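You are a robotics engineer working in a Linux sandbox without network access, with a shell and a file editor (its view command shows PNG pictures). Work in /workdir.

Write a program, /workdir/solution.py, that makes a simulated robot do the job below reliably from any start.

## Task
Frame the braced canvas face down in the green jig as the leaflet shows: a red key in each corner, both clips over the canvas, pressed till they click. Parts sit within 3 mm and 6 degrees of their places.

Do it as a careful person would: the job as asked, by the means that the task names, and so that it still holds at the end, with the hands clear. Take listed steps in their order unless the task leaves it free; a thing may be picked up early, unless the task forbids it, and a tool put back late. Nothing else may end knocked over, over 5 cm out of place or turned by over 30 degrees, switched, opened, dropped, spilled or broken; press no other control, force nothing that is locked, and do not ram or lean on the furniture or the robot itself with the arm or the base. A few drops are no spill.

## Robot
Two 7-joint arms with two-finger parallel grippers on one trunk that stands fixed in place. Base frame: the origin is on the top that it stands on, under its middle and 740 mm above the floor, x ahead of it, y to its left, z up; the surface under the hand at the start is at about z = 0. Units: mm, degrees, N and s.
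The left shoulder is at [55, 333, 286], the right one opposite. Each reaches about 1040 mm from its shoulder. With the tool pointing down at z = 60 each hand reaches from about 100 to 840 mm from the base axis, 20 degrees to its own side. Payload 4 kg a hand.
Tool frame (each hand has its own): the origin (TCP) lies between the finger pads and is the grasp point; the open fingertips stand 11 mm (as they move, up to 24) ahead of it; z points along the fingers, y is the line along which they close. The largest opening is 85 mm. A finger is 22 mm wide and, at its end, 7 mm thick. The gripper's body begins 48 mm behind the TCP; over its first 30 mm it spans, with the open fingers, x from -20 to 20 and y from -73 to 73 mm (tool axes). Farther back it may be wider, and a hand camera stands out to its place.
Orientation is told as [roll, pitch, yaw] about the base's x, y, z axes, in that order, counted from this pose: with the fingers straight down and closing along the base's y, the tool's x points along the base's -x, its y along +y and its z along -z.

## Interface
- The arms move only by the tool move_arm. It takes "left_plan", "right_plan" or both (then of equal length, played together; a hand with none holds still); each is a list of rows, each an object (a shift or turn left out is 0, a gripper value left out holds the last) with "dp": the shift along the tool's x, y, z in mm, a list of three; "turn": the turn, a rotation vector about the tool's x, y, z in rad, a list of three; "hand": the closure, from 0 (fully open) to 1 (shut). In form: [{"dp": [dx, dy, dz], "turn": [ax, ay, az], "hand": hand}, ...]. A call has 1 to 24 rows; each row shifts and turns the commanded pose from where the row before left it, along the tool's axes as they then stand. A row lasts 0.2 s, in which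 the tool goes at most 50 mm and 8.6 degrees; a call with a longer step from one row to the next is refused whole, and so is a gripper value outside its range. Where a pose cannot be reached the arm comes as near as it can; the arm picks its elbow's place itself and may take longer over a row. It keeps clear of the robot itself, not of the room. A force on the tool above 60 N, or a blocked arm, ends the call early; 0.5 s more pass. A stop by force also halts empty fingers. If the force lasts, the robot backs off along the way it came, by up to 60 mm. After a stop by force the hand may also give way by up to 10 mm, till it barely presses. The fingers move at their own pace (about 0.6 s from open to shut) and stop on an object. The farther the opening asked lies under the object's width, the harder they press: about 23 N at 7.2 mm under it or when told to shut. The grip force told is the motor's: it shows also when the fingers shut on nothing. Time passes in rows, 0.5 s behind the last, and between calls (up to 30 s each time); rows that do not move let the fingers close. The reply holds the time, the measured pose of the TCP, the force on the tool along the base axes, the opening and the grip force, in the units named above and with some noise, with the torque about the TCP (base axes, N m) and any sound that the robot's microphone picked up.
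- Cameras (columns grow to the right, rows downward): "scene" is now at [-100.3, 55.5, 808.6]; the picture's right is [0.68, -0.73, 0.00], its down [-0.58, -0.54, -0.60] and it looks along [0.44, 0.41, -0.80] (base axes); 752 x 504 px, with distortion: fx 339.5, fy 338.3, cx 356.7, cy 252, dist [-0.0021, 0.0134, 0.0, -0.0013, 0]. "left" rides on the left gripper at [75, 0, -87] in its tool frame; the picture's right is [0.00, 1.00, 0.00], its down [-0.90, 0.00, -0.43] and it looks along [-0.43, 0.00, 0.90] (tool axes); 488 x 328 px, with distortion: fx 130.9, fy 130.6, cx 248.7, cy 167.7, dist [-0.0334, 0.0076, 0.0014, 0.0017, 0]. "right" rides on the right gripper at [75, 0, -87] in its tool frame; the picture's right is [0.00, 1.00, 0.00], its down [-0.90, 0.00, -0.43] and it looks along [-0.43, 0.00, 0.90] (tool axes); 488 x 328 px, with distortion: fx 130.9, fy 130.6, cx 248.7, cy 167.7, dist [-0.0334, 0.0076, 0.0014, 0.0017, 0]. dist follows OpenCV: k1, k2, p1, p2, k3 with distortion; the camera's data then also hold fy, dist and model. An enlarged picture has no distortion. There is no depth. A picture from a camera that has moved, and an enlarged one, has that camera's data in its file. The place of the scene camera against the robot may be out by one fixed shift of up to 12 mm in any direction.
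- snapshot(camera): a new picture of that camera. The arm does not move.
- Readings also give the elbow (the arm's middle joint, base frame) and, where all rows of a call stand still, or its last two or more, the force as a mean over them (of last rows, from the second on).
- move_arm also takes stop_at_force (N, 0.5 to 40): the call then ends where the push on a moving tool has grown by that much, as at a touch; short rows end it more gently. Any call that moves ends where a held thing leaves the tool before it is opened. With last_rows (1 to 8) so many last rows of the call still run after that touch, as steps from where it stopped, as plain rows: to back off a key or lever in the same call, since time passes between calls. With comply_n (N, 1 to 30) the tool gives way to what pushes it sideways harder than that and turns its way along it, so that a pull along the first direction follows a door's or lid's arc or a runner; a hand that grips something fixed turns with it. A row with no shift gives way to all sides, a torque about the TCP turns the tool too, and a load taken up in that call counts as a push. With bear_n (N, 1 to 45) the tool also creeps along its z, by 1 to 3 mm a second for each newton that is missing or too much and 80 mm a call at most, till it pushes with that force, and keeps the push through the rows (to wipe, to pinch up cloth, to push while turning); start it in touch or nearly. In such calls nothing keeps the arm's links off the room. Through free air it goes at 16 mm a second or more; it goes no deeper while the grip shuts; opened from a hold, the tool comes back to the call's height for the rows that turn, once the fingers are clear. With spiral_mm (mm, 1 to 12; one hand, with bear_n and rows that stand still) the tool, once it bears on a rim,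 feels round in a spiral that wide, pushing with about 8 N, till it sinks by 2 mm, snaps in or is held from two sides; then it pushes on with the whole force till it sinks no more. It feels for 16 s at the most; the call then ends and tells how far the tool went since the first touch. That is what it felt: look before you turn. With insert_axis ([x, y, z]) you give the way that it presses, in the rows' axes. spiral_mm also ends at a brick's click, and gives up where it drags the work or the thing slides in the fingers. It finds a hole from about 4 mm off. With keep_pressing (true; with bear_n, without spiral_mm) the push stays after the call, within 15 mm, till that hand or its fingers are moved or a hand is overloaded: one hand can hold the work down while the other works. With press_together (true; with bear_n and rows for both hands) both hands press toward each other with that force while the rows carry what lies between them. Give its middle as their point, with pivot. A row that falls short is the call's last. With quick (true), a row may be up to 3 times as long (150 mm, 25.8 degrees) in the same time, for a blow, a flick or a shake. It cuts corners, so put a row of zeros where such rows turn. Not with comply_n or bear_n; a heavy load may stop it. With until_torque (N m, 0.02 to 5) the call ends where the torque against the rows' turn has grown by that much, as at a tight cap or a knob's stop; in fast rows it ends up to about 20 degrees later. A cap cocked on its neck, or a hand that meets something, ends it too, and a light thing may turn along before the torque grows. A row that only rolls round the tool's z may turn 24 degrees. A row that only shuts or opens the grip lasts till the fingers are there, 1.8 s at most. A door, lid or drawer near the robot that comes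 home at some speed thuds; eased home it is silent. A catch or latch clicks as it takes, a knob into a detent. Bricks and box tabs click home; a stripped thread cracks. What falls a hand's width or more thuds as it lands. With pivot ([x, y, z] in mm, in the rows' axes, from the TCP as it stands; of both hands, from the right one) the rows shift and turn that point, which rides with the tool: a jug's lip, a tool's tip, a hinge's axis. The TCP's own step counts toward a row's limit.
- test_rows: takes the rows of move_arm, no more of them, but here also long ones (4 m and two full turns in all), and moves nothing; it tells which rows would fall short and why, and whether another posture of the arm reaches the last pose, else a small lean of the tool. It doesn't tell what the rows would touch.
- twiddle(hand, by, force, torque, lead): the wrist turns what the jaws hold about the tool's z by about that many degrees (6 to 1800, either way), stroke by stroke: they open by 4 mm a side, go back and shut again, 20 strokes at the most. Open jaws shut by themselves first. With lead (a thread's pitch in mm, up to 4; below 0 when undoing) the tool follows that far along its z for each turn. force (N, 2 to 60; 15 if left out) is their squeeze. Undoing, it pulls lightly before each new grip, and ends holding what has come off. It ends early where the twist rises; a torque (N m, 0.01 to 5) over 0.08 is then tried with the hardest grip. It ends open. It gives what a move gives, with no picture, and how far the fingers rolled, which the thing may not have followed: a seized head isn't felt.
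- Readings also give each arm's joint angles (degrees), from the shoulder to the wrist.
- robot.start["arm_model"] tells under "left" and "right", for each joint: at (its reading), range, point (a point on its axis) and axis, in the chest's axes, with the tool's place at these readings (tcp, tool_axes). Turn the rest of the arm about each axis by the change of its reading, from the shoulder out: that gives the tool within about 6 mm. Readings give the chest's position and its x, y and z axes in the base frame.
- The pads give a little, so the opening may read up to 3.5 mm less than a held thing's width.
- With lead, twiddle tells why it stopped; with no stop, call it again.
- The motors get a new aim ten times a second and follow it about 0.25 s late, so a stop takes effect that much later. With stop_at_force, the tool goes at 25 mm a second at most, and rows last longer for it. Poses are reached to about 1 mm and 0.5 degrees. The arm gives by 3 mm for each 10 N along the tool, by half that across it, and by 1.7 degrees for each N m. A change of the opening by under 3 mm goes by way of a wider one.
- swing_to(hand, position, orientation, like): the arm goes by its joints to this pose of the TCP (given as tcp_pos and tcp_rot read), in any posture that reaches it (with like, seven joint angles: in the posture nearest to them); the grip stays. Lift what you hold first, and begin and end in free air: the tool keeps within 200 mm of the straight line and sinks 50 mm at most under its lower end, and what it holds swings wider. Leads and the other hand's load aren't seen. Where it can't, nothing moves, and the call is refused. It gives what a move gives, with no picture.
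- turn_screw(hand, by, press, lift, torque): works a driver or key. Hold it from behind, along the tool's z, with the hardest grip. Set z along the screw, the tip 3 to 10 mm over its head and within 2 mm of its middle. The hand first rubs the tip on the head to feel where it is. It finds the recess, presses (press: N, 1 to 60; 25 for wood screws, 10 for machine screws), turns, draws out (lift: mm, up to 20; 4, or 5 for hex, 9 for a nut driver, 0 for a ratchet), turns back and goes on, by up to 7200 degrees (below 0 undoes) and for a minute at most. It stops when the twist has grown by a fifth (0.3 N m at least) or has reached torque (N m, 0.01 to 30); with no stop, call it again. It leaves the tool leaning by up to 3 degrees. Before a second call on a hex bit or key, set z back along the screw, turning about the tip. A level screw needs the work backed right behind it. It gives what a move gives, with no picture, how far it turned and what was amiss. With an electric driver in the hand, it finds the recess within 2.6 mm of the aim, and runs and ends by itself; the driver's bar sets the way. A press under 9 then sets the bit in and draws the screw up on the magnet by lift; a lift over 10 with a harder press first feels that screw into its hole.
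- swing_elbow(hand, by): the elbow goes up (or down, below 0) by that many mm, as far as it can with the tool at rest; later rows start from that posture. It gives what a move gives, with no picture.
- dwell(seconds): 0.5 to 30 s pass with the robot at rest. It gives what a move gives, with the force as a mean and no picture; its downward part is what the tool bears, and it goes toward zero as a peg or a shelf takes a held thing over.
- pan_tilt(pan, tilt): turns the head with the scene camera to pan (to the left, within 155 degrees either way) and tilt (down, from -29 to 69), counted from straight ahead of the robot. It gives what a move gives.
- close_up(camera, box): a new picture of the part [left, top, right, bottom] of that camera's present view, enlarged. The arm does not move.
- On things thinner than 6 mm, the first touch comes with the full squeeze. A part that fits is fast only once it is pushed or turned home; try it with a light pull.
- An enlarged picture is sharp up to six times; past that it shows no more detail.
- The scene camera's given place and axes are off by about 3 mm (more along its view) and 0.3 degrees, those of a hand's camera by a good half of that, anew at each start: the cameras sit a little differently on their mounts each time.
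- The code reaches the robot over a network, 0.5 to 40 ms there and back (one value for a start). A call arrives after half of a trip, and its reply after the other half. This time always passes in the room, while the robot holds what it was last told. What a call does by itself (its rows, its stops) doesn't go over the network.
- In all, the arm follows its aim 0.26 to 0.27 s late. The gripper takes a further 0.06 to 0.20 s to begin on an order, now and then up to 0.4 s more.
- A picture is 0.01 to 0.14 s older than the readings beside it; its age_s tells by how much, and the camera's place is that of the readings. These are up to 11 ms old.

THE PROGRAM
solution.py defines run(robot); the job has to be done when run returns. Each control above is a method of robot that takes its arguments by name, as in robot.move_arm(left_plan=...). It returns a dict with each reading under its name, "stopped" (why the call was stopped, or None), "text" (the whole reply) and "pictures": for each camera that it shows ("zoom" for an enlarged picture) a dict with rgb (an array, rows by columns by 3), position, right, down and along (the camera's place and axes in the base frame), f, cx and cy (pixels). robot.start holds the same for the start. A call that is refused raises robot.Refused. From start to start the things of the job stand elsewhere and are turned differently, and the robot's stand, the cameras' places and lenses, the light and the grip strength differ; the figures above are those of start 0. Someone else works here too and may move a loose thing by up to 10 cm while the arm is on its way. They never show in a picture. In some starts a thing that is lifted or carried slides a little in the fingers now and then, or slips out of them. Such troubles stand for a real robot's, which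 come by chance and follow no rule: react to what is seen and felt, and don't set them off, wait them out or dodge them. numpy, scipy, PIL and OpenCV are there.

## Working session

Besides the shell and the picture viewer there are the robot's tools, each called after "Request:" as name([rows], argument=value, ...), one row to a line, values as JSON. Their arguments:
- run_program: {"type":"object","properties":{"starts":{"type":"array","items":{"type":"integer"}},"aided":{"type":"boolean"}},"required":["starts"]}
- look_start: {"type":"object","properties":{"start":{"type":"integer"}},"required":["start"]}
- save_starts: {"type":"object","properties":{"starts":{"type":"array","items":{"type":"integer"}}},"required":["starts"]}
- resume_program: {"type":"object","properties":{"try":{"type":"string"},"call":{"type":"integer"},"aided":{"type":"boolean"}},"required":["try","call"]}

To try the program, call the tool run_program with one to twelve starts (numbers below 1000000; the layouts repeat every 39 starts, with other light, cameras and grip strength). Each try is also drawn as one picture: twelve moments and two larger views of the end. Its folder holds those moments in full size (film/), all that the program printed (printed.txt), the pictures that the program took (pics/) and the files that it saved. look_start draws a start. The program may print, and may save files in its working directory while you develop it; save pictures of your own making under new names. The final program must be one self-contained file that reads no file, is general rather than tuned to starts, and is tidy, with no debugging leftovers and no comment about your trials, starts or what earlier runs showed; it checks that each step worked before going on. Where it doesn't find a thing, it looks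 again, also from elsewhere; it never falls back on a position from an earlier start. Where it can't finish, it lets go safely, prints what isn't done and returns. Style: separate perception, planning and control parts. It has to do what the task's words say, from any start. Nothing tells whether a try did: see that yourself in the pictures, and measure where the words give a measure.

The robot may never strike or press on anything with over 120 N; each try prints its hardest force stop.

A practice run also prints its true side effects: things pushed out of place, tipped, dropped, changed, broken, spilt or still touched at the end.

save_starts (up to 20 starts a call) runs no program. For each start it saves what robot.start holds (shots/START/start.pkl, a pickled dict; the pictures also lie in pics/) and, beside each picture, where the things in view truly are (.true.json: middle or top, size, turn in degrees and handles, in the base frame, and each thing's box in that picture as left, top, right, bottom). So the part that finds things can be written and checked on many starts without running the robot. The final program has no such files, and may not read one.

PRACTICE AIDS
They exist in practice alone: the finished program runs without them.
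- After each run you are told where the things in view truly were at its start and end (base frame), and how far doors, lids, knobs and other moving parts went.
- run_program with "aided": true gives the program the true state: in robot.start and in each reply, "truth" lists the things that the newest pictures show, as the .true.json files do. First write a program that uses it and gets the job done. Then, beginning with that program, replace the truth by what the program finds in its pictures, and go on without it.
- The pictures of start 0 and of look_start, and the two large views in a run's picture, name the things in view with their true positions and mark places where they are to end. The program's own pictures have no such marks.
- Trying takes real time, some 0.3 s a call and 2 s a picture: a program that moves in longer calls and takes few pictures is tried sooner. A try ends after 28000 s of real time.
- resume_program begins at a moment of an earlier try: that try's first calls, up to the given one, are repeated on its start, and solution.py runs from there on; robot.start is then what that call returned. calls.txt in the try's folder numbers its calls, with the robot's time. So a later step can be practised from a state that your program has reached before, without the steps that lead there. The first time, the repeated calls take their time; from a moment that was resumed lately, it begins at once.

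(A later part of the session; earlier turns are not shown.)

```bash
cd /workdir; cat src/20_fit.py src/30_search.py
```

```text
# ======================================================================================
# Perception, part 1: pictures, and fitting a thing's edges to them
# ======================================================================================

ALL_MOVES = np.eye(6)                   # twists: shifts along and turns about x, y, z
LEVEL_MOVES = ALL_MOVES[[0, 1, 5]]      # those of a thing that lies on a surface


def camera_pose(picture):
    """The pose whose columns are the picture's right, down and along."""
    axes = np.column_stack([picture["right"], picture["down"], picture["along"]])
    return rigid(picture["position"], Rotation.from_matrix(axes).as_rotvec())


class View:
    """A picture, the pose it was taken from, and the bodies that stood in the way."""

    def __init__(self, picture, pose, occluders=()):
        self.rgb = np.asarray(picture["rgb"])
        self.size = np.array(self.rgb.shape[1::-1])
        self.focal = np.array([picture["f"], picture.get("fy", picture["f"])])
        self.centre = np.array([picture["cx"], picture["cy"]]) - 0.5
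        self.pose = pose
        self.occluders = list(occluders)
        self._images = {}

    @property
    def eye(self):
        return place_of(self.pose)

    def project(self, points):
        """Pixels of the points; far outside the picture for those behind the camera."""
        local = (np.asarray(points, float) - self.eye) @ self.pose[:3, :3]
        depth = local[..., 2:]
        return np.where(depth > 5, local[..., :2] / np.maximum(depth, 5), 9.0).clip(-9, 9) * self.focal + self.centre

    def contains(self, pixels, border=0):
        return np.all((pixels >= border) & (pixels <= self.size - 1 - border), -1)

    def unhidden(self, points, others=(), among=None):
        seen = np.ones(len(points), bool) if among is None else among
        for body in itertools.chain(self.occluders, others):
            if not seen.any():
                break
            seen[seen] = ~body.hides(points[seen], self.eye)
        return seen

    def sees(self, points, border=0, others=()):
        return self.unhidden(points, others, self.contains(self.project(points), border))

    def pixels_per_mm(self, points):
        return self.focal[0] / np.maximum((points - self.eye) @ self.pose[:3, 2], 20)

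    def colours(self, points):
        return sample(self.rgb.astype(np.float32), self.project(points))

    def cue(self, name):
        if name not in self._images:
            self._images[name] = colour_cue(self.rgb, name)
        return self._images[name]

    def edge_field(self, name, blur):
        key = name, round(blur, 1)
        if key not in self._images:
            self._images[key] = edge_field(self.cue(name), key[1])
        return self._images[key]


def sample(image, pixels):
    """Bilinear values of an image at an array of (column, row)."""
    grid = np.asarray(pixels, np.float32).reshape(len(pixels), -1, 2)
    values = cv2.remap(image, grid[..., 0], grid[..., 1], cv2.INTER_LINEAR, borderMode=cv2.BORDER_REPLICATE)
    return values.reshape(pixels.shape[:-1] + (-1,))


def colour_cue(rgb, name):
    """Channels, free of the overall brightness, in which a kind of edge stands out."""
    image = cv2.GaussianBlur(rgb.astype(np.float32), (0, 0), 0.6)
    r, g, b = np.moveaxis(image, -1, 0)
    grey = (r + g + b) / 3
    level = cv2.GaussianBlur(grey, (0, 0), 6) + 12
    if name == "red":
        channels = [np.maximum(r - 1.25 * g - 4, 0) / level]
    elif name == "green":
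        channels = [2.5 * (g - r) / level]
    elif name == "dark":
        channels = [np.log(grey + 8), 3 * cv2.GaussianBlur(np.log((b + 8) / (r + 8)), (0, 0), 1)]
    else:
        channels = [grey / level, 0.7 * (r - b) / level]
    return np.stack(channels, -1)


def edge_field(cue, blur, valid=np.s_[:]):
    """At each pixel, the direction across an edge (doubled angle) times its strength from 0 to 1."""
    gx, gy = (cv2.Sobel(cue, cv2.CV_32F, *order, scale=1 / 8).reshape(cue.shape) for order in ((1, 0), (0, 1)))
    tensor = np.stack([(gx * gx - gy * gy).sum(-1), 2 * (gx * gy).sum(-1), (gx * gx + gy * gy).sum(-1)], -1)
    tensor = cv2.GaussianBlur(tensor, (0, 0), 0.8)
    energy = tensor[..., 2]
    grain = max(6 * float(np.median(energy[valid].ravel()[::7])), 0.012 ** 2)
    scale = energy + grain + 0.5 * cv2.GaussianBlur(energy, (0, 0), 4)
    return cv2.GaussianBlur(tensor[..., :2] / scale[..., None], (0, 0), blur) * float(np.sqrt(1 + blur * blur / 2))


class EdgePoints:
    """Points along those edges of a shape that one view shows."""

    def __init__(self, shape, pose, view, others=(), spacing=6.0):
        a, b, normal_a, normal_b = np.moveaxis(shape.edges, 1, 0)
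        to_eye = apply(inverse(pose), view.eye) - (a + b) / 2
        front_a, front_b = (normal_a * to_eye).sum(1) > 0, (normal_b * to_eye).sum(1) > 0
        shown = (front_a != front_b) | (shape.sharp & front_a & front_b)
        a, b = a[shown], b[shown]
        pixels = norm(b - a) * view.focal[0] / norm(to_eye[shown])
        counts = np.clip(np.round(pixels / spacing), 1, 150).astype(int)
        edge = np.repeat(np.arange(len(a)), counts)
        share = (np.arange(len(edge)) - (np.cumsum(counts) - counts)[edge] + 0.5) / counts[edge]
        points = apply(pose, a[edge] + share[:, None] * (b - a)[edge])
        along = view.project(points + 0.1 * unit(b - a)[edge] @ pose[:3, :3].T) - view.project(points)
        own = [solid.grown(-0.15) for solid in shape.solids_at(pose)]
        keep = view.sees(points, 4, itertools.chain(own, others))
        keep &= norm(along) > 0.03 * view.pixels_per_mm(points)
        self.view, self.points = view, points[keep]
        self.pixels = view.project(self.points)
        self.along = unit(along[keep])
        self.across = self.along[:, ::-1] * [-1, 1]

    def __len__(self):
        return len(self.points)

    def flow(self, twists, pivot):
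        """Pixel motion (point, twist, 2) for each unit twist about the pivot."""
        step = 1e-3 * (twists[:, :3] + np.cross(twists[:, 3:], self.points[:, None] - pivot))
        return (self.view.project(self.points[:, None] + step) - self.pixels[:, None]) * 1e3

    def rates(self, twists, pivot):
        """The part of that motion which goes across the edges."""
        return np.einsum("ntk,nk->nt", self.flow(twists, pivot), self.across)

    def match(self, cue, reach):
        """Offset across each edge, in pixels, to the best step near it, and how clear that is."""
        offsets = np.arange(-reach - 2, reach + 2.01, 0.5)
        lines = self.pixels[:, None] + offsets[:, None] * self.across[:, None]
        profile = sum(sample(self.view.cue(cue), lines + t * self.along[:, None]) for t in range(-2, 3)) / 5
        energy = (np.gradient(profile, 0.5, axis=1) ** 2).sum(-1)
        strength = np.sqrt(ndimage.gaussian_filter1d(energy, 2.0 if cue == "dark" else 1.0, axis=1))
        is_peak = strength >= ndimage.maximum_filter1d(strength, 3, axis=1)
        is_peak[:, :2] = is_peak[:, -2:] = False
        best = np.argmax(strength * is_peak * np.exp(-0.5 * (offsets / reach) ** 2), 1).clip(1, len(offsets) - 2)
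        rows = np.arange(len(best))
        before, peak, after = (strength[rows, best + i] for i in (-1, 0, 1))
        offset = offsets[best] + 0.25 * (before - after) / np.minimum(before - 2 * peak + after, -1e-9)
        clarity = is_peak[rows, best] * peak ** 2 / (peak ** 2 + 0.015 ** 2)
        return np.where(clarity > 0, offset, 0), clarity

    def doubled_angle(self):
        nx, ny = self.across.T
        return np.c_[nx * nx - ny * ny, 2 * nx * ny]

    def agreement(self, cue):
        """For each point: near 1 if the picture has an edge that runs the same way there, about 0 if not."""
        return (sample(self.view.edge_field(cue, 1.0), self.pixels[:, None])[:, 0] * self.doubled_angle()).sum(1)


def edges_in(views, shape, pose, others=()):
    return [sight for sight in (EdgePoints(shape, pose, view, others) for view in views) if len(sight)]


@dataclass
class Fit:
    """A thing's pose, its edge points that were in sight (in its own frame), and how well the pictures show each."""
    shape: Shape
    pose: np.ndarray
    points: np.ndarray
    found: np.ndarray

    @classmethod
    def judged(cls, shape, pose, views, others=()):
        sights = edges_in(views, shape, pose, others)
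        points = np.vstack([np.zeros((0, 3))] + [sight.points for sight in sights])
        found = np.hstack([[]] + [sight.agreement(shape.cue) for sight in sights])
        return cls(shape, pose, apply(inverse(pose), points), found)

    @property
    def score(self):
        return self.found.sum() / (len(self.found) + 3)

    @property
    def detail_scores(self):
        """The scores of those of the shape's details that were in sight."""
        near = [norm(self.points - point) < self.shape.telling * radius for point, radius in self.shape.details]
        return [self.found[chosen].sum() / (chosen.sum() + 3) for chosen in near if chosen.sum() > 12]


def twisted(pose, twist, pivot):
    return rigid(pivot + twist[:3], twist[3:]) @ shifted(pose, -pivot)


def in_axes(frame, twists):
    """Twists given in the axes of a frame, in base axes."""
    return (twists.reshape(-1, 3) @ frame[:3, :3].T).reshape(-1, 6)


def vote(shape, pose, views, reach, turns, others=(), steps=8, twists=LEVEL_MOVES):
    """The pose whose edges the views bear out best, over a grid of two shifts and the turns."""
    step = reach / steps
    axis = np.arange(-steps, steps + 1) * step
    shifts = np.stack(np.meshgrid(axis, axis), -1).reshape(-1, 2).astype(np.float32)
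    best = (-np.inf, pose)
    for turn in turns:
        turned = twisted(pose, turn * twists[2], place_of(pose))
        total, count = np.zeros(len(shifts)), 8
        for view in views:
            blur = float(np.clip(0.5 * step * view.pixels_per_mm(place_of(pose)), 1, 12))
            found = EdgePoints(shape, turned, view, others, spacing=max(5, 2 * blur))
            if len(found):
                moved = found.pixels[:, None] + shifts @ found.flow(twists[:2], place_of(pose))
                values = sample(view.edge_field(shape.cue, blur), moved) * view.contains(moved)[..., None]
                total += np.einsum("nsk,nk->s", values, found.doubled_angle())
                count += len(found)
        i = np.argmax(total - 1e-6 * norm(shifts))
        if total[i] / count - 1e-6 * abs(turn) > best[0]:
            best = (total[i] / count - 1e-6 * abs(turn), shifted(turned, shifts[i] @ twists[:2, :3]))
    return best[1]


def robust_step(rates, offset, clarity, width, slack, moved):
    """The step that best explains the edges' offsets; `slack` is how far each unknown may be out."""
    step = np.zeros(len(slack))
    for _ in range(5):
        weight = clarity / (1 + ((offset - rates @ step) / (0.4 * width)) ** 2) ** 2 / 4
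        normal = rates.T @ (weight[:, None] * rates) + np.diag(1 / slack ** 2)
        step = np.linalg.solve(normal, rates.T @ (weight * offset) - moved / slack ** 2)
    return step


def refine(shape, pose, views, others=(), twists=LEVEL_MOVES, slack=(5.0, 5.0, 0.1), reach=6.0):
    """Moves the pose by the twists till its edges lie on those in the views."""
    pivot, moved = place_of(pose), np.zeros(len(twists))
    for width in (reach, 0.6 * reach, max(0.35 * reach, 2.0), 2.0, 2.0):
        sights = edges_in(views, shape, pose, others)
        if not sights:
            break
        offset, clarity = np.hstack([sight.match(shape.cue, width) for sight in sights])
        rates = np.vstack([sight.rates(twists, pivot) for sight in sights])
        step = robust_step(rates, offset, clarity, width, np.array(slack), moved)
        moved += step
        pose = twisted(pose, step @ twists, pivot)
    return Fit.judged(shape, pose, views, others)


def align(shape, pose, views, reach, turn, others=(), twists=LEVEL_MOVES):
    """Votes from coarse to fine within `reach` and `turn` of the pose."""
    scale = max(view.pixels_per_mm(place_of(pose)) for view in views)
    while True:
        step = max(reach / 8, 1.5 / scale)
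        count = int(np.ceil(turn * shape.radius / (2 * step)))
        pose = vote(shape, pose, views, reach, np.linspace(-turn, turn, 2 * count + 1), others,
                    max(1, round(reach / step)), twists)
        if step * scale < 3.5:
            return pose
        reach, turn = 2.5 * step, min(turn, 4 * step / shape.radius)


def locate(shape, pose, views, reach, turn, others=(), height=0.0, tilt=0.0):
    """Where a thing is that is within `reach` and `turn` about z of the pose; it may be out in height and tilt too."""
    slack = np.array([5.0, 5.0, height, tilt, tilt, 0.1])
    pose = align(shape, pose, views, reach, turn, others)
    return refine(shape, pose, views, others, ALL_MOVES[slack > 0], slack[slack > 0])


def fit_mount(shape, pose, views, others=()):
    """How a hand camera sits on its mount, from its views of a level thing at several turns of the hand.

    Gives the correction of the camera's pose, which the views have then taken on, and the thing's fit.
    """
    slack = np.r_[8, 8, 0.1, np.full(3, 2.0), np.full(3, 0.4 * DEG)]
    correction, moved = np.eye(4), np.zeros(9)
    for width in (14, 10, 7, 5, 3, 2, 2, 2):
        sights = edges_in(views, shape, pose, others)
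        if not sights:
            break
        offset, clarity = np.hstack([sight.match(shape.cue, width) for sight in sights])
        rates = np.vstack([np.c_[sight.rates(LEVEL_MOVES, place_of(pose)),
                                 -sight.rates(in_axes(sight.view.pose, ALL_MOVES), sight.view.eye)]
                           for sight in sights])
        step = robust_step(rates, offset, clarity, width, slack, moved)
        moved += step
        pose = twisted(pose, step[:3] @ LEVEL_MOVES, place_of(pose))
        change = rigid(step[3:6], step[6:])
        correction = correction @ change
        for view in views:
            view.pose = view.pose @ change
    return correction, Fit.judged(shape, pose, views, others)


# ======================================================================================
# Perception, part 2: searching the table from above
# ======================================================================================

class Chart:
    """A grid over a level area, onto which views are laid."""

    def __init__(self, frame, low, high, cell):
        self.frame, self.cell = frame @ flat(*low), cell
        self.size = np.ceil(np.subtract(high, low) / cell).astype(int)

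    def points(self, cells, z):
        return apply(self.frame, at_height(np.asarray(cells) * self.cell, z))

    def laid(self, view, image, z):
        """The image of a view as seen from above at height z, and how much each cell of it counts."""
        to_camera = inverse(view.pose) @ self.frame @ flat(0, 0, z) @ np.diag([self.cell, self.cell, 1, 1])
        lens = np.array([(view.focal[0], 0, view.centre[0]), (0, view.focal[1], view.centre[1]), (0, 0, 1)])
        coarse = np.maximum(self.size // 6, 2)
        axes = [(np.arange(n) + 0.5) * size / n - 0.5 for n, size in zip(coarse, self.size)]
        points = self.points(np.stack(np.meshgrid(*axes), -1).reshape(-1, 2), z)
        seen = view.sees(points, border=3)
        if not seen.any():
            return None, None
        detail = self.cell * view.focal[0] / norm(points - view.eye)
        blur = 0.4 * np.median(detail[seen])
        image = cv2.warpPerspective(cv2.GaussianBlur(image, (0, 0), blur), lens @ to_camera[:3, [0, 1, 3]],
                                    tuple(self.size), flags=cv2.INTER_LINEAR | cv2.WARP_INVERSE_MAP,
                                    borderMode=cv2.BORDER_REPLICATE)
        weight = (seen * np.minimum(detail, 1) ** 2).reshape(coarse[::-1]).astype(np.float32)
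        return image.reshape(*self.size[::-1], -1), cv2.resize(weight, tuple(self.size))

    def edges(self, views, cue, z, blur):
        """The edge field of all views together, as complex numbers."""
        total, weights = np.zeros((*self.size[::-1], 2), np.float32), np.float32(1e-3)
        for view in views:
            image, weight = self.laid(view, view.cue(cue), z)
            if image is not None:
                x, y, w, h = cv2.boundingRect((weight > 0).astype(np.uint8))
                part = np.s_[y:y + h, x:x + w]
                total[part] += weight[part][..., None] * edge_field(image[part], blur, weight[part] > 0)
                weights = weights + weight
        return (total[..., 0] + 1j * total[..., 1]) / weights

    def matches(self, shape, views, count, z=0.0):
        """The level poses, best first, at which the shape's plan agrees with the edges in the views."""
        radius = max(norm(outline).max() for outline, _ in shape.plan)
        padded = [fft.next_fast_len(int(n + radius / self.cell)) for n in self.size[::-1]]
        layers = {}
        for outline, height in shape.plan:
            layers.setdefault(height, []).append(along_outline(outline, self.cell))
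        layers = [(fft.fft2(self.edges(views, shape.cue, z + height, 1.2), padded), *np.hstack(parts))
                  for height, parts in layers.items()]
        total = sum(len(places) for _, places, _ in layers)
        best, best_yaw = np.full(padded, -1, np.float32), np.zeros(padded, np.float32)
        for yaw in np.linspace(0, shape.period, int(shape.period * radius / self.cell / 2.5), endpoint=False):
            spectrum = 0
            for edges, places, directions in layers:
                cells, stencil = places * np.exp(1j * yaw) / self.cell, np.zeros(padded, np.complex64)
                np.add.at(stencil, (np.round(cells.imag).astype(int), np.round(cells.real).astype(int)),
                          -(directions * np.exp(1j * yaw)) ** 2)
                spectrum = spectrum + edges * fft.fft2(stencil).conj()
            score = fft.ifft2(spectrum).real / total
            best_yaw[score > best] = yaw
            best = np.maximum(best, score)
        best = best[:self.size[1], :self.size[0]].copy()
        found = []
        for _ in range(count):
            row, column = np.unravel_index(np.argmax(best), best.shape)
            pose = self.frame @ flat(column * self.cell, row * self.cell, z, best_yaw[row, column])
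            found.append((float(best[row, column]), pose))
            cv2.circle(best, (int(column), int(row)), int(16 / self.cell), -1, -1)
        return found


def along_outline(outline, spacing):
    """Places and directions along a closed outline, as complex numbers."""
    ring = np.r_[outline, outline[:1]] @ [1, 1j]
    run = np.r_[0, np.cumsum(np.abs(np.diff(ring)))]
    at = np.arange(spacing / 2, run[-1], spacing)
    sides = np.diff(ring)[np.searchsorted(run, at) - 1]
    return np.array([np.interp(at, run, ring), sides / np.abs(sides)])
```

```bash
cd /workdir; cat src/35_world.py src/40_recognition.py
```

```text
# ======================================================================================
# Perception, part 3: what is known of the table
# ======================================================================================

TABLE_RIGHT = 680.0     # how far to the right of the jig its parts are sought
OWN_RIGHT = 440.0       # up to where nothing of other people's work lies
LOW_RIGHT = 610.0       # up to where nothing tall stands
WALL_DOUBT = 8.0
TOLERANCE = (2.6, 4 * DEG)      # how far from its place a part may sit
TABLE = Solid(prism(rectangle(-3000, 3000, -3000, 3000), -100, 0))


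@dataclass(eq=False)
class Part:
    kind: str
    shape: Shape            # upright or toppled
    pose: np.ndarray
    place: int = None       # which of its kind's places it has been fitted to
    rough: bool = True      # not yet measured from near by
    wear: float = 0.0       # grows with each try at it, so that the others get their turn

    @property
    def toppled(self):
        return self.shape is not SHAPES[self.kind]

    @property
    def rolled(self):
        """Whether it is a toppled moulding."""
        return self.shape in ROLLED.get(self.kind, ())

    @property
    def astray(self):
        """Whether it is toppled or lies on something."""
        return self.toppled or self.pose[2, 3] > 1

    def solids(self):
        return self.shape.solids_at(self.pose)


class World:
    """The jig's frame has x to the right and y toward the leaflet; the walls are square to it."""

    def __init__(self):
        self.jig = self.leaflet = None
        self.left = self.front = self.back = None
        self.parts = []         # those that lie somewhere

    def loose(self, kind):
        return [part for part in self.parts if part.kind == kind and part.place is None]

    def fitted(self, *kinds):
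        return [part for part in self.parts if part.kind in kinds and part.place is not None]

    def missing(self, kind):
        return len(PLACES[kind]) - len(self.loose(kind)) - len(self.fitted(kind))

    def open_places(self, kind):
        return sorted(set(range(len(PLACES[kind]))) - {part.place for part in self.fitted(kind)})

    def next_kind(self):
        return next(filter(self.open_places, PLACES), None)

    def nominal(self, kind, place):
        return self.jig @ PLACES[kind][place]

    def in_place(self, part, place):
        distance, angle = part.shape.gap_between(part.pose, self.nominal(part.kind, place))
        return distance < TOLERANCE[0] and angle < TOLERANCE[1] and not part.toppled

    def has_twin(self, kind, pose):
        """Whether a part of the kind is known to lie there already; one key may lie on another that is fitted."""
        known = self.loose(kind) if kind == "key" else self.loose(kind) + self.fitted(kind)
        return any(norm(part.pose[:2, 3] - pose[:2, 3]) < 14 for part in known)

    def carriers(self, kind, place):
        """The mouldings that a part rests on in its place."""
        point = place_of(self.nominal(kind, place))
        mouldings = self.fitted("long moulding", "short moulding")
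        return sorted(mouldings, key=lambda part: part.solids()[0].distance(point))[:CARRIERS.get(kind, 0)]

    def seat(self, kind, place):
        """A place, moved along with the mouldings that it is on."""
        pose = self.nominal(kind, place)
        moves = [inverse(pose) @ part.pose @ inverse(self.nominal(part.kind, part.place)) @ pose
                 for part in self.carriers(kind, place)] or [np.eye(4)]
        x, y, yaw = np.mean([(move[0, 3], move[1, 3], yaw_of(move)) for move in moves], 0)
        return pose @ flat(x, y, 0, yaw)

    def things(self, without=None, near=None, within=np.inf):
        """The solids of the jig and the parts; with `near`, of those about that point."""
        bodies = [(JIG, self.jig)] + [(part.shape, part.pose) for part in self.parts if part is not without]
        solids = [solid for shape, pose in bodies for solid in shape.solids_at(pose)]
        return [solid for solid in solids if near is None or solid.distance(near) < within]

    def has_room(self, shape, pose):
        """Whether a part could lie at the pose, given where the other things are."""
        core = apply(pose, shape.skin * [0.7, 0.5, 0] + 3 * UP)
        return all(body.distance(core).min() > 0 for body in self.things() + self.leaflet_solids())

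    def settled(self, shape, pose):
        """How a part comes to rest on the table and the things if it is let down over the pose."""
        level = levelled(pose, 0)
        points = shape.skin * np.r_[1 - 2.5 / np.abs(shape.skin[:, :2]).max(0), 1]
        lifts = np.max([solid.top(apply(level, points)) for solid in self.things()], 0) - points[:, 2]
        if lifts.max() < 0.1:
            return level
        # The lowest plane that lifts each point enough: its height, and its slopes split by their sign.
        terms = np.c_[np.ones(len(points)), points[:, :2], -points[:, :2]]
        plane = linprog([1] + [1.5] * 4, -terms, -lifts, bounds=[(0, None)] + [(0, 0.5)] * 4).x
        along_x, along_y = np.arctan(plane[1:3] - plane[3:])
        return level @ rigid(plane[0] * UP, (along_y, -along_x, 0))

    def leaflet_solids(self):
        return [] if self.leaflet is None else STANDING_LEAFLET.solids_at(self.leaflet)

    def furniture(self):
        """The walls, the leaflet, and room on the right for other people's work and a leaflet leaning behind it."""
        def box(x0, x1, y0, y1, height, lean=0.0):
            foot, top = rectangle(x0, x1, y0, y1), rectangle(x0, x1, y0 + lean, y1)
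            return Solid(np.vstack([at_height(foot, 0), at_height(top, height)])).moved(self.jig)
        far = 3000
        right = max([LOW_RIGHT] + [(inverse(self.jig) @ part.pose)[0, 3] + 110 for part in self.parts])
        return self.leaflet_solids() + [box(-far, self.left + WALL_DOUBT, -far, far, far),
                                        box(-far, far, self.back - WALL_DOUBT, far, far),
                                        box(right, far, self.front, self.back, 160),
                                        box(right + 30, far, 60, self.back, 280, LEAFLET[1])]

    def height(self):
        """How high the jig and the parts stand."""
        return max([FRAME_TOP] + [part.shape.corners_at(part.pose)[:, 2].max() for part in self.parts])

    def table_points(self, spacing=16.0):
        x, y = np.meshgrid(np.arange(self.left + spacing, TABLE_RIGHT, spacing),
                           np.arange(self.front + spacing, self.back, spacing))
        return apply(self.jig, np.c_[x.ravel(), y.ravel(), np.zeros(x.size)])

    def thickest(self, points, radius):
        """Which of the points make up the largest crowd; those beside the jig count most."""
        weights = np.exp(-norm((apply(inverse(self.jig), points) - (-100, -40, 0)) / (620, 300, 1)) ** 4)
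        crowd = cdist(points[::len(points) // 300 + 1], points) < radius
        return crowd[np.argmax(crowd @ weights)]

    def move_all(self, change):
        """Moves what was seen so far by a level change of pose."""
        self.jig, self.leaflet = change @ self.jig, change @ self.leaflet
        for part in self.parts:
            part.pose = change @ part.pose

    def chart_over(self, points, margin, cell):
        local = apply(inverse(self.jig), points)[:, :2]
        low = np.maximum(local.min(0) - margin, (self.left, self.front))
        return Chart(self.jig, low, np.minimum(local.max(0) + margin, (TABLE_RIGHT, self.back)), cell)


# ======================================================================================
# Perception, part 4: finding the room and the parts in pictures
# ======================================================================================

GOOD_FIT = 0.5      # how well a thing's edges have to agree with the pictures
FAIR_FIT = 0.34     # and how well those of each of its details
PLAIN_FIT = 0.75    # above which there is no need to try other shapes
LEDGES = (BOARD_TOP, BOARD_TOP + LIP_HEIGHT + CLOTH, BOARD_TOP + BLOCK_HEIGHT, FRAME_TOP)     # where a part may land

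# The table's borders: direction from the jig, the stretch in which each is sought, and how far along it.
BORDERS = (("left", np.pi, 480, 800, (-350, 300)), ("back", np.pi / 2, 380, 600, (-580, 800)),
           ("front", -np.pi / 2, 200, 700, (-600, 600)))


def guess_jig(view):
    """What looks most like the jig in a wide view of the head camera, its y axis pointing away from the robot."""
    (_, pose), = Chart(np.eye(4), (-100, -700), (900, 900), 4).matches(JIG, [view], 1)
    return pose if pose[:3, 1] @ place_of(pose) > 0 else pose @ flat(0, 0, 0, np.pi)


def find_jig(guess, views):
    """The jig's pose; its height tells by how much that of the camera is out."""
    fit = locate(JIG, guess, views, 10, 4 * DEG, height=12) if views else None
    return fit.pose if fit and fit.score > GOOD_FIT else None


def find_leaflet(jig, view):
    """The leaflet, which stands behind the jig."""
    fit = locate(STANDING_LEAFLET, jig @ flat(0, 190), [view], 160, 20 * DEG)
    return fit.pose if fit.score > GOOD_FIT and len(fit.points) > 40 else None


def find_border(jig, views, heading, nearest, farthest, along):
    """How far from the jig, in a direction, the table ends at a wall or an edge; None if that is not in sight."""
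    chart = Chart(jig @ flat(0, 0, 0, heading - np.pi / 2), (along[0], nearest), (along[1], farthest), 4)
    edges = chart.edges(views, "any", 0, 1.0)
    seen = edges != 0
    strength = (-edges.real * seen).sum(1) / (seen.sum(1) + 20)
    return nearest + 4 * int(strength.argmax()) if strength.max() > 0.15 else None


def candidates(world, kind, views, points, fallen):
    """(shape, pose), the likeliest first, where the views suggest a part that is not known yet.

    A part that may have fallen is also sought toppled, and on top of the other things.
    """
    upright, found = SHAPES[kind], []
    cell, most, sag = (1.5, 30, 4) if upright.small else (3, 10, 14)
    layers = [(world.chart_over(points, upright.radius + 20, cell), 0.0)]
    if fallen:
        layers += [(world.chart_over(JIG.corners_at(world.jig), 2 * upright.radius, cell), z) for z in LEDGES]
    for shape in LIES[kind] if fallen else [upright]:
        options = []
        for chart, z in layers:
            for score, pose in chart.matches(shape, views, 8 if z else 40, z):
                rests = [pose] * (z == 0) + ([world.settled(shape, pose)] if fallen and score > 0.28 else [])
                options += [(score, shape, rest) for rest in rests
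                            if score > 0.28 and abs(rest[2, 3] - z) < sag and (rest is pose or rest[2, 3] > 0)
                            and world.has_room(shape, rest) and not world.has_twin(kind, rest)]
        found += sorted(options, key=lambda option: -option[0])[:most if shape is upright else most // 2]
    return [(shape, pose) for _, shape, pose in sorted(found, key=lambda option: -option[0])]


def fit_near(shape, pose, views, others, reach):
    """The best fit near a pose. A part that lies level keeps its height, whatever the camera's may be out by."""
    tilted = pose[2, 2] < np.cos(0.5 * DEG)
    fit = locate(shape, pose, views, reach, shape.period / 2 if shape.small else reach / shape.radius, others,
                 height=0 if shape.small else 2, tilt=0.06 * tilted)
    return fit if tilted else replace(fit, pose=levelled(fit.pose, pose[2, 3]))


def suggested(shape, pose, views, others):
    """The fit of a candidate, if the views make a closer look at it worth while."""
    if shape.small:
        fit = refine(shape, pose, views, others, reach=4)
        return fit if fit.score > 0.3 and has_colour(fit, views) else None
    fit = fit_near(shape, pose, views, others, 16)
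    return fit if fit.score > 0.45 and min(fit.detail_scores, default=1) > 0.25 else None


def is_sound(fit, whole=False):
    """Whether a fit bears out a part's details: nearly all of them, or else those that are in sight."""
    enough = len(fit.detail_scores) >= min(len(fit.shape.details), 3) if whole else len(fit.points) > 12
    return enough and fit.score > GOOD_FIT and min(fit.detail_scores, default=1) > FAIR_FIT


def recognise(shapes, pose, views, others=(), reach=8.0, whole=True):
    """The fit of a part near the pose, if the views show one. The first of the shapes is the likeliest."""
    fits = []
    for shape in shapes if views else ():
        for yaw in (0,) if shape.small or shape in SHAPES.values() else (0, np.pi):
            fits.append(fit_near(shape, pose @ flat(0, 0, 0, yaw), views, others, reach))
        if shape is shapes[0] and min([fits[0].score] + fits[0].detail_scores) > PLAIN_FIT:
            break
    fit = max(fits, key=lambda fit: fit.score + 0.03 * (fit.shape is shapes[0]), default=None)
    return fit if fit and is_sound(fit, whole) else None


def colour_at(points, views):
    colours = np.vstack([np.zeros((0, 3))] + [view.colours(points)[view.sees(points)] for view in views])
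    return np.median(colours, 0) + 4 if len(colours) else None


def has_colour(fit, views):
    """Whether a small part is of its colour, judged against what lies around it."""
    if fit.shape.cue == "any":
        return True
    body = colour_at(apply(fit.pose, prism(circle(2.5, corners=6), 1, 6)), views)
    ground = colour_at(apply(fit.pose, at_height(circle(fit.shape.radius + 12, corners=16), 0)), views)
    if body is None or ground is None:
        return False
    return is_red(body) if fit.shape.cue == "red" else body[0] < 1.25 * body[1] and body.sum() < 0.85 * ground.sum()


def is_red(colours):
    """Red, or pink with glare; not gold, brown or grey."""
    r, g, b = np.moveaxis(colours, -1, 0)
    return r - g > np.maximum(0.13 * r, 3 * (g - b))


def shows_key(seat, views):
    """Whether there is red in both pockets of a key's place, and none about them."""
    def red_share(outline):
        points = apply(seat, at_height(outline, KEY_HEIGHT))
        red = np.hstack([[]] + [is_red(view.colours(points)[view.sees(points)]) for view in views])
        return red.mean() if len(red) > len(points) / 3 else np.nan
    wings = [red_share(circle(2, x, corners=12)) for x in (-6, 6)]
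    return all(share > 0.5 for share in wings) and red_share(circle(1) * (15, 10)) < 0.12


def is_fitted_key(world, fit, views):
    """Whether what looks like a loose key is only one that sits in its place."""
    return fit.shape.cue == "red" and any(norm(key.pose[:2, 3] - fit.pose[:2, 3]) < 14 and shows_key(key.pose, views)
                                          for key in world.fitted("key"))


def fit_in_hand(load, tool, views):
    """Where a held part is; it may have slid down between the pads."""
    shape, pose = load.part.shape, tool @ load.in_tool
    twists = in_axes(tool, ALL_MOVES)
    slack = (0.7, 0.4, 1.0, 0.01, 0.01, 0.3 if shape is SHAPES["clip"] else 0.01)
    fits = [refine(shape, shifted(pose, -slide * UP), views, (), twists, slack, reach=9) for slide in (0, 5, 8, 11)]
    return max(fits, key=lambda fit: fit.score + 0.07 * (fit is fits[0]))
```

```bash
cd /workdir; cat src/50_kinematics.py src/70_control.py src/75_eyes.py
```

```text
# ======================================================================================
# Planning, part 1: the arms' kinematics and bodies
# ======================================================================================

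TOOL_DOWN = np.diag([-1.0, 1.0, -1.0, 1.0])     # fingers straight down, closing along y
TURN_WEIGHT = 300.0                             # mm that count as much as one radian

# Balls that cover an arm: the joint whose frame carries it (7 is the tool), its place, its radius.
ARM_BALLS = np.array(
    [(1, 0, y, z, 50) for y, z in ((-40, 0), (40, 0), (-28, 70), (28, 70))] + [(1, 0, 0, 140, 56)]
    + [(2, 0, 0, z, 52) for z in (0, 70)] + [(2, 0, y, 140, 48) for y in (-22, 22)]
    + [(3, 0, y, 0, 50) for y in (-32, 32)]
    + [(3, 0, 0, 70, 58), (3, 0, 0, 140, 46), (4, 0, 0, 0, 42), (4, 0, 0, 55, 46)]
    + [(5, 0, y, 0, 42) for y in (-22, 22)] + [(5, 0, 0, 55, 48), (6, 0, 0, 0, 42)]
    + [(7, 0, 0, -160, 46), (7, 55, 0, -155, 36), (7, 0, 0, -110, 46), (7, 72, 0, -100, 32)]
    + [(7, 0, y, -62, 36) for y in (-38, 0, 38)], float)
SHOULDER, ELBOW, FOREARM, HAND, PALM = 2, 9, 11, 19, 23     # where these end or begin among the balls
CAMERA_MOUNT = camera_pose({"position": (75, 0, -87), "right": (0, 1, 0),
                            "down": (-0.9024, 0, -0.431), "along": (-0.431, 0, 0.9024)})

# What carries the head: a drum, a plate and a pole; and all that with the head itself.
STAND = Balls.joined([Balls.along((0, 0, 10), (0, 0, 50), 54), Balls.along((18, 0, 95), (-110, 0, 95), 42),
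                      Balls.along((0, 0, 100), (-130, 0, 660), 24)])
MAST = Balls.joined([STAND, Balls([(-145, 0, 780)], 110)])


def tool_pose(position, roll_pitch_yaw):
    """The pose that a reading of the robot tells."""
    return rigid(position, Rotation.from_euler("xyz", roll_pitch_yaw, degrees=True).as_rotvec()) @ TOOL_DOWN


def roll_pitch_yaw(pose):
    return Rotation.from_matrix((pose @ TOOL_DOWN)[:3, :3]).as_euler("xyz", degrees=True).tolist()


def spins(axis, angles):
    """A stack of rotations about y (axis 1) or z (axis 2)."""
    i, j = (2, 0) if axis == 1 else (0, 1)
    turns = np.zeros((len(angles), 3, 3))
    turns[:, axis, axis] = 1
    turns[:, i, i] = turns[:, j, j] = np.cos(angles)
    turns[:, j, i] = np.sin(angles)
    turns[:, i, j] = -turns[:, j, i]
    return turns


class Chain:
    """One arm. With all joints at zero it stands upright, its axes along z and y in turn."""

    def __init__(self, model, chest):
        pose, points, axes = rigid(chest), [], []
        for axis, point, reading in zip(unit(np.array(model["axis"])), np.array(model["point"]), model["at"]):
            points.append(apply(pose, point))
            axes.append(pose[:3, :3] @ axis)
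            pose = pose @ rigid(point, -reading * DEG * axis) @ rigid(-point)
        self.points = np.vstack(points + [apply(pose, model["tcp"])])
        self.signs = np.round(np.sum(axes, 1))
        self.tool_axes = np.round(pose[:3, :3] @ np.transpose(model["tool_axes"]))
        self.low, self.high = np.transpose(model["range"]) * DEG
        self.shoulder = np.r_[self.points[0, :2], self.points[1, 2]]
        self.upper, self.fore, self.hand = np.diff(self.points[[1, 3, 5, 7], 2])

    def frames(self, postures):
        """The poses of the seven joints and of the tool, for each posture."""
        postures = np.atleast_2d(postures) * self.signs
        frames = np.tile(np.eye(4), (len(postures), 8, 1, 1))
        turn, place = np.eye(3), self.points[0]
        for j in range(7):
            turn = turn @ spins(2 - j % 2, postures[:, j])
            frames[:, j, :3, :3], frames[:, j, :3, 3] = turn, place
            place = place + turn @ (self.points[j + 1] - self.points[j])
        frames[:, 7, :3, :3], frames[:, 7, :3, 3] = turn @ self.tool_axes, place
        return frames

    def tools(self, postures):
        return self.frames(postures)[:, 7]

    def settle(self, postures, poses, rounds=4):
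        """The nearest postures that give the tool poses, and how far each one misses."""
        for last in range(rounds, -1, -1):
            frames = self.frames(postures)
            tools = frames[:, 7]
            turn = Rotation.from_matrix(poses[..., :3, :3] @ tools[:, :3, :3].transpose(0, 2, 1))
            miss = np.c_[poses[..., :3, 3] - tools[:, :3, 3], TURN_WEIGHT * turn.as_rotvec()]
            if not last:
                return postures, norm(miss)
            axes = np.stack([frames[:, j, :3, 2 - j % 2] * self.signs[j] for j in range(7)], 1)
            levers = tools[:, None, :3, 3] - frames[:, :7, :3, 3]
            rates = np.concatenate([np.cross(axes, levers), TURN_WEIGHT * axes], 2)
            gain = np.linalg.solve(rates.transpose(0, 2, 1) @ rates + 4 * np.eye(6), miss[..., None])
            postures = postures + (rates @ gain)[..., 0].clip(-0.4, 0.4)

    def within_range(self, postures, margin=2 * DEG):
        return np.all((postures > self.low + margin) & (postures < self.high - margin), -1)

    def postures(self, pose, rolls=np.arange(-75, 76, 15) * DEG):
        """Postures that give the tool pose, for several rolls of the upper arm."""
        wrist = place_of(pose) - self.hand * pose[:3, 2] - self.shoulder
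        cosine = (wrist @ wrist - self.upper ** 2 - self.fore ** 2) / (2 * self.upper * self.fore)
        if not np.cos(self.high[3]) < cosine < 0.995:
            return np.zeros((0, 7))
        out = self.fore * np.sqrt(1 - cosine ** 2)
        rolls = rolls[np.abs(out * np.sin(rolls)) < 0.95 * norm(wrist[:2])]
        aside = out * np.sin(rolls)
        ahead = np.sqrt(wrist[:2] @ wrist[:2] - aside ** 2)
        arm = [np.arctan2(wrist[1], wrist[0]) - np.arctan2(aside, ahead),
               np.arctan2(ahead, wrist[2]) - np.arctan2(out * np.cos(rolls), self.upper + self.fore * cosine),
               rolls, np.full(len(rolls), np.arccos(cosine))]
        forearm = spins(2, arm[0]) @ spins(1, arm[1]) @ spins(2, arm[2]) @ spins(1, arm[3])
        rest = forearm.transpose(0, 2, 1) @ pose[:3, :3] @ self.tool_axes.T
        guesses = np.column_stack(arm + [np.arctan2(rest[:, 1, 2], rest[:, 0, 2]), np.arccos(rest[:, 2, 2].clip(-1, 1)),
                                         np.arctan2(rest[:, 2, 1], -rest[:, 2, 0])])
        postures, miss = self.settle(guesses * self.signs, pose, 3)
        postures = wrap(postures)
        return postures[(miss < 1) & self.within_range(postures)]

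    def balls(self, postures, in_tool=np.zeros((0, 4))):
        """Centres (posture, ball, 3) and radii of the arm's balls and of further ones that the tool carries."""
        table = np.vstack([ARM_BALLS, np.c_[np.full(len(in_tool), 7), in_tool]])
        frames = self.frames(postures)[:, table[:, 0].astype(int)]
        return np.einsum("nbij,bj->nbi", frames[..., :3, :3], table[:, 1:4]) + frames[..., :3, 3], table[:, 4]

    def column(self):
        """The part of the arm that stays in place."""
        return Balls.along(self.shoulder * [1, 1, 0], self.shoulder - [0, 0, 40], 50)

    def body(self, posture, opening=FULL_OPENING, with_hand=True):
        centres, radii = self.balls(posture, finger_balls(opening))
        end = None if with_hand else HAND
        return Balls.joined([Balls(centres[0, :end], radii[:end]), self.column()])


def finger_balls(opening):
    inner = opening / 2
    return np.array([(0, s * y, z, radius) for s in (-1, 1) for y, z, radius in
                     ((inner + 12, -25, 25), (inner + 6, fingertip(opening) - 13, 14))])


# ======================================================================================
# Control, part 1: the arms
# ======================================================================================

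ROWS_PER_CALL = 24
ROW_TURN = 7 * DEG


class Blocked(Trouble):
    """The arm met something that it should not have."""


class NoWay(Trouble):
    """There is no way to a posture, or the robot would not go it."""


class Rig:
    """The robot, with its latest readings."""

    def __init__(self, robot):
        self.robot = robot
        self.reading = robot.start
        self.arms = [Arm(self, side) for side in ("left", "right")]

    def call(self, control, **arguments):
        try:
            reply = getattr(self.robot, control)(**arguments)
        except self.robot.Refused as refusal:
            raise NoWay(f"{control} was refused: {refusal}") from None
        if "left_tcp_pos" in reply:
            self.reading = reply
        return reply

    def arm(self, side):
        return next(arm for arm in self.arms if arm.side == side)

    def other(self, arm):
        return self.arms[arm is self.arms[0]]


class Arm:
    """Moves one arm, and keeps track of the pose that it was last told to hold."""

    def __init__(self, rig, side):
        self.rig, self.side = rig, side
        self.chain = Chain(rig.reading["arm_model"][side], rig.reading["chest position"])
        self.aim = self.pose
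        self.load = None
        self.heard_click = False

    def read(self, name):
        return self.rig.reading[f"{self.side}_{name}"]

    @property
    def pose(self):
        return tool_pose(self.read("tcp_pos"), self.read("tcp_rot"))

    @property
    def posture(self):
        return np.array(self.read("joint angles")) * DEG

    @property
    def opening(self):
        return float(np.clip(self.read("grip_width"), 0, FULL_OPENING))

    def body(self, with_hand=True):
        return self.chain.body(self.posture, self.opening, with_hand)

    def holds(self):
        return self.opening > 5

    def tool_for(self, pose):
        """The tool pose that gives the held part this pose."""
        return pose @ inverse(self.load.in_tool)

    def swing(self, posture, pose=None):
        """Goes by the joints, which also ends more exactly than rows do."""
        pose = self.chain.tools(posture)[0] if pose is None else pose
        reply = self.rig.call("swing_to", hand=self.side, position=place_of(pose).tolist(),
                              orientation=roll_pitch_yaw(pose), like=(posture / DEG).tolist())
        self.aim = self.pose if reply["stopped"] else pose
        if reply["stopped"]:
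            raise Blocked(reply["stopped"])

    def follow(self, route):
        for posture in route:
            self.swing(posture)

    def trim(self, pose):
        """Goes the last few millimetres to a pose as exactly as the arm can."""
        for _ in range(2):
            self.swing(self.chain.settle(self.posture[None], pose)[0][0], pose)
            distance, angle = gap_between(self.pose, pose)
            if distance < 0.6 and angle < 0.3 * DEG:
                break

    def play(self, rows, **options):
        reply = self.rig.call("move_arm", **{f"{self.side}_plan": rows}, **options)
        self.heard_click |= bool(re.search(r"heard:.*(snap|click)", reply["text"]))
        return reply["stopped"]

    def line(self, pose, step=20.0, touch=None, rest=1, **options):
        """Goes straight to the pose, or till it pushes with `touch` newtons; tells whether it touched."""
        start, change = self.aim, inverse(self.aim) @ pose
        shift, turn = place_of(change), turn_of(change)
        count = int(np.ceil(max(norm(shift) / step, norm(turn) / ROW_TURN, 1)))
        rows = [{"dp": (shift @ rigid(turn=turn * i / count)[:3, :3] / count).tolist(), "turn": (turn / count).tolist()}
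                for i in range(count)] + [{}] * rest
        options.update({"stop_at_force": touch} if touch else {})
        for first in range(0, len(rows), ROWS_PER_CALL):
            stopped = self.play(rows[first:first + ROWS_PER_CALL], **options)
            if stopped and "as much as was asked" in stopped:
                share = apply(inverse(start), place_of(self.pose)) @ shift / max(shift @ shift, 1e-6)
                self.aim = start @ rigid(share * shift, np.clip(share, 0, 1) * turn)
                return True
            if stopped:
                self.aim = self.pose
                raise Blocked(stopped)
        self.aim = pose
        return False

    def spiral(self, force, width):
        """Bears straight down and feels round in a spiral till the tool sinks."""
        stopped = self.play([{}], bear_n=force, spiral_mm=width, insert_axis=(-UP @ self.aim[:3, :3]).tolist())
        self.aim = self.pose
        if stopped and not self.holds():
            raise Blocked(stopped)

    def sweep(self, shift, width):
        """Shifts briskly, and opens the fingers to a width just after setting off."""
        rows = [{"dp": (shift @ self.aim[:3, :3] / 4).tolist()} for _ in range(4)] + [{}]
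        rows[1]["hand"] = float(1 - width / FULL_OPENING)
        stopped = self.play(rows)
        self.aim = self.pose if stopped else shifted(self.aim, shift)
        if stopped:
            raise Blocked(stopped)

    def rise(self, by, step=15.0):
        self.line(shifted(self.aim, by * UP), step)

    def open_to(self, width):
        if abs(self.opening - width) > 1.5:
            self.play([{"hand": float(np.clip(1 - width / FULL_OPENING, 0, 1))}])

    def grip(self):
        self.play([{"hand": 1.0}, {}])
        return self.opening


# ======================================================================================
# Control, part 2: the cameras
# ======================================================================================

SCAN_DETAIL = 1.0       # pixels per mm when searching


class Camera:
    """Takes enlarged pictures, which have no distortion."""

    fewest = 1      # how many points of the table a picture has to be of use for

    def __init__(self, rig, world, name):
        self.rig, self.world, self.name = rig, world, name
        self.lens = rig.robot.start["pictures"][name]
        self.size = np.array(np.shape(self.lens["rgb"])[1::-1])
        self.correction = np.eye(4)

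    def outlook(self):
        """What the camera would show now, without taking a picture."""
        return View(self.lens, self.pose(), self.robot_in_view() + self.world.leaflet_solids())

    def zoom(self, centre=(0, 0), times=1.0):
        half = (self.size - 0.02) / (2 * np.clip(times, 1, 6))
        centre = np.clip(centre, half + 0.005, self.size - half - 0.005)
        reply = self.rig.call("close_up", camera=self.name, box=np.r_[centre - half, centre + half].tolist())
        picture = reply["pictures"]["zoom"]
        self.note(camera_pose(picture))
        return View(picture, self.pose(), self.outlook().occluders)

    def look(self, spots):
        """Pictures, as large as can be, of those of the round spots (point, radius) that are in sight."""
        outlook, views = self.outlook(), []
        for point, radius in spots:
            ring = at_height(circle(radius, corners=12), 0)
            core = point + np.vstack([0.6 * ring, 0.2 * ring])
            if outlook.sees(core, 3).mean() > 0.15 and not any(view.contains(view.project(core)).all() for view in views):
                pixels = outlook.project(point + ring)
                views.append(self.zoom((pixels.min(0) + pixels.max(0)) / 2, (self.size / np.ptp(pixels, axis=0)).min()))
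        return views

    def has_in_sight(self, shape, pose):
        """Whether a good share of one of a thing's details would show in a picture."""
        ring, outlook = at_height(circle(8, corners=12), 0), self.outlook()
        return any(outlook.sees(apply(pose, point) + ring, 3).mean() > 0.45 for point, _ in shape.details)

    def look_at(self, shape, pose, margin=0.0, middle=False):
        spots = shape.details + [((0, 0, 20), 45)] * (middle and not shape.small)
        return self.look([(apply(pose, point), radius + margin) for point, radius in spots])

    def scan(self, points):
        """Pictures that cover those of the points which the camera sees well, and which points these are."""
        outlook, views = self.outlook(), []
        pixels, times = outlook.project(points), SCAN_DETAIL / outlook.pixels_per_mm(points)
        seen = outlook.sees(points, 4) & (times < 6) & (unit(outlook.eye - points)[:, 2] > 0.5)
        pending = np.flatnonzero(seen)
        while len(pending):
            reach = 0.46 * self.size / np.maximum(times[pending], 1)[:, None]
            first = pixels[pending[np.argmax(norm(pixels[pending] - pixels[pending].mean(0)))]]
            centres = np.all(np.abs(pixels[pending] - first) <= reach, 1)
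            inside = np.all(np.abs(pixels[pending[centres], None] - pixels[pending]) <= reach[centres, None], 2)
            best = inside.sum(1).argmax()
            if inside[best].sum() >= self.fewest:
                views.append(self.zoom(pixels[pending[centres][best]], times[pending[centres][best]]))
            else:
                seen[pending[inside[best]]] = False
            pending = pending[~inside[best]]
        return views, seen


class HeadCamera(Camera):
    PAN_AXIS = np.array([-160.0, 0.0])
    fewest = 6

    def __init__(self, rig, world):
        super().__init__(rig, world, "scene")
        self.told = camera_pose(self.lens)

    def pose(self):
        return self.correction @ self.told

    def note(self, told):
        self.told = told

    def robot_in_view(self):
        return [Balls.joined([arm.body() for arm in self.rig.arms] + [STAND])]

    def turn(self, pan, tilt):
        """Turns the head, and gives its whole view from there."""
        self.rig.call("pan_tilt", pan=float(np.clip(pan, -150, 150)), tilt=float(np.clip(tilt, 20, 68.5)))
        return self.zoom()

    def face(self, point):
        x, y = point[:2] - self.PAN_AXIS
        return self.turn(np.arctan2(y, x) / DEG, np.arctan2(self.told[2, 3] - point[2], np.hypot(x, y) - 70) / DEG)


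class HandCamera(Camera):
    def __init__(self, rig, world, arm):
        super().__init__(rig, world, arm.side)
        self.arm = arm
        self.offsets = []               # of the place that pictures tell from the one the readings give
        self.told = None
        self.calibrated = False

    def pose(self):
        if self.told and self.told[0] is self.rig.reading:
            return shifted(self.told[1], -np.median(self.offsets, 0)) @ self.correction
        return self.arm.pose @ CAMERA_MOUNT @ self.correction

    def note(self, told):
        if not self.told or self.told[0] is not self.rig.reading:
            self.offsets.append(place_of(told) - place_of(self.arm.pose @ CAMERA_MOUNT))
        self.told = self.rig.reading, told

    def robot_in_view(self):
        solids = [solid.grown(1.0).moved(self.arm.pose) for solid in gripper_solids(round(self.arm.opening))]
        return solids + [Balls.joined([self.arm.body(False), self.rig.other(self.arm).body(), MAST])]
```

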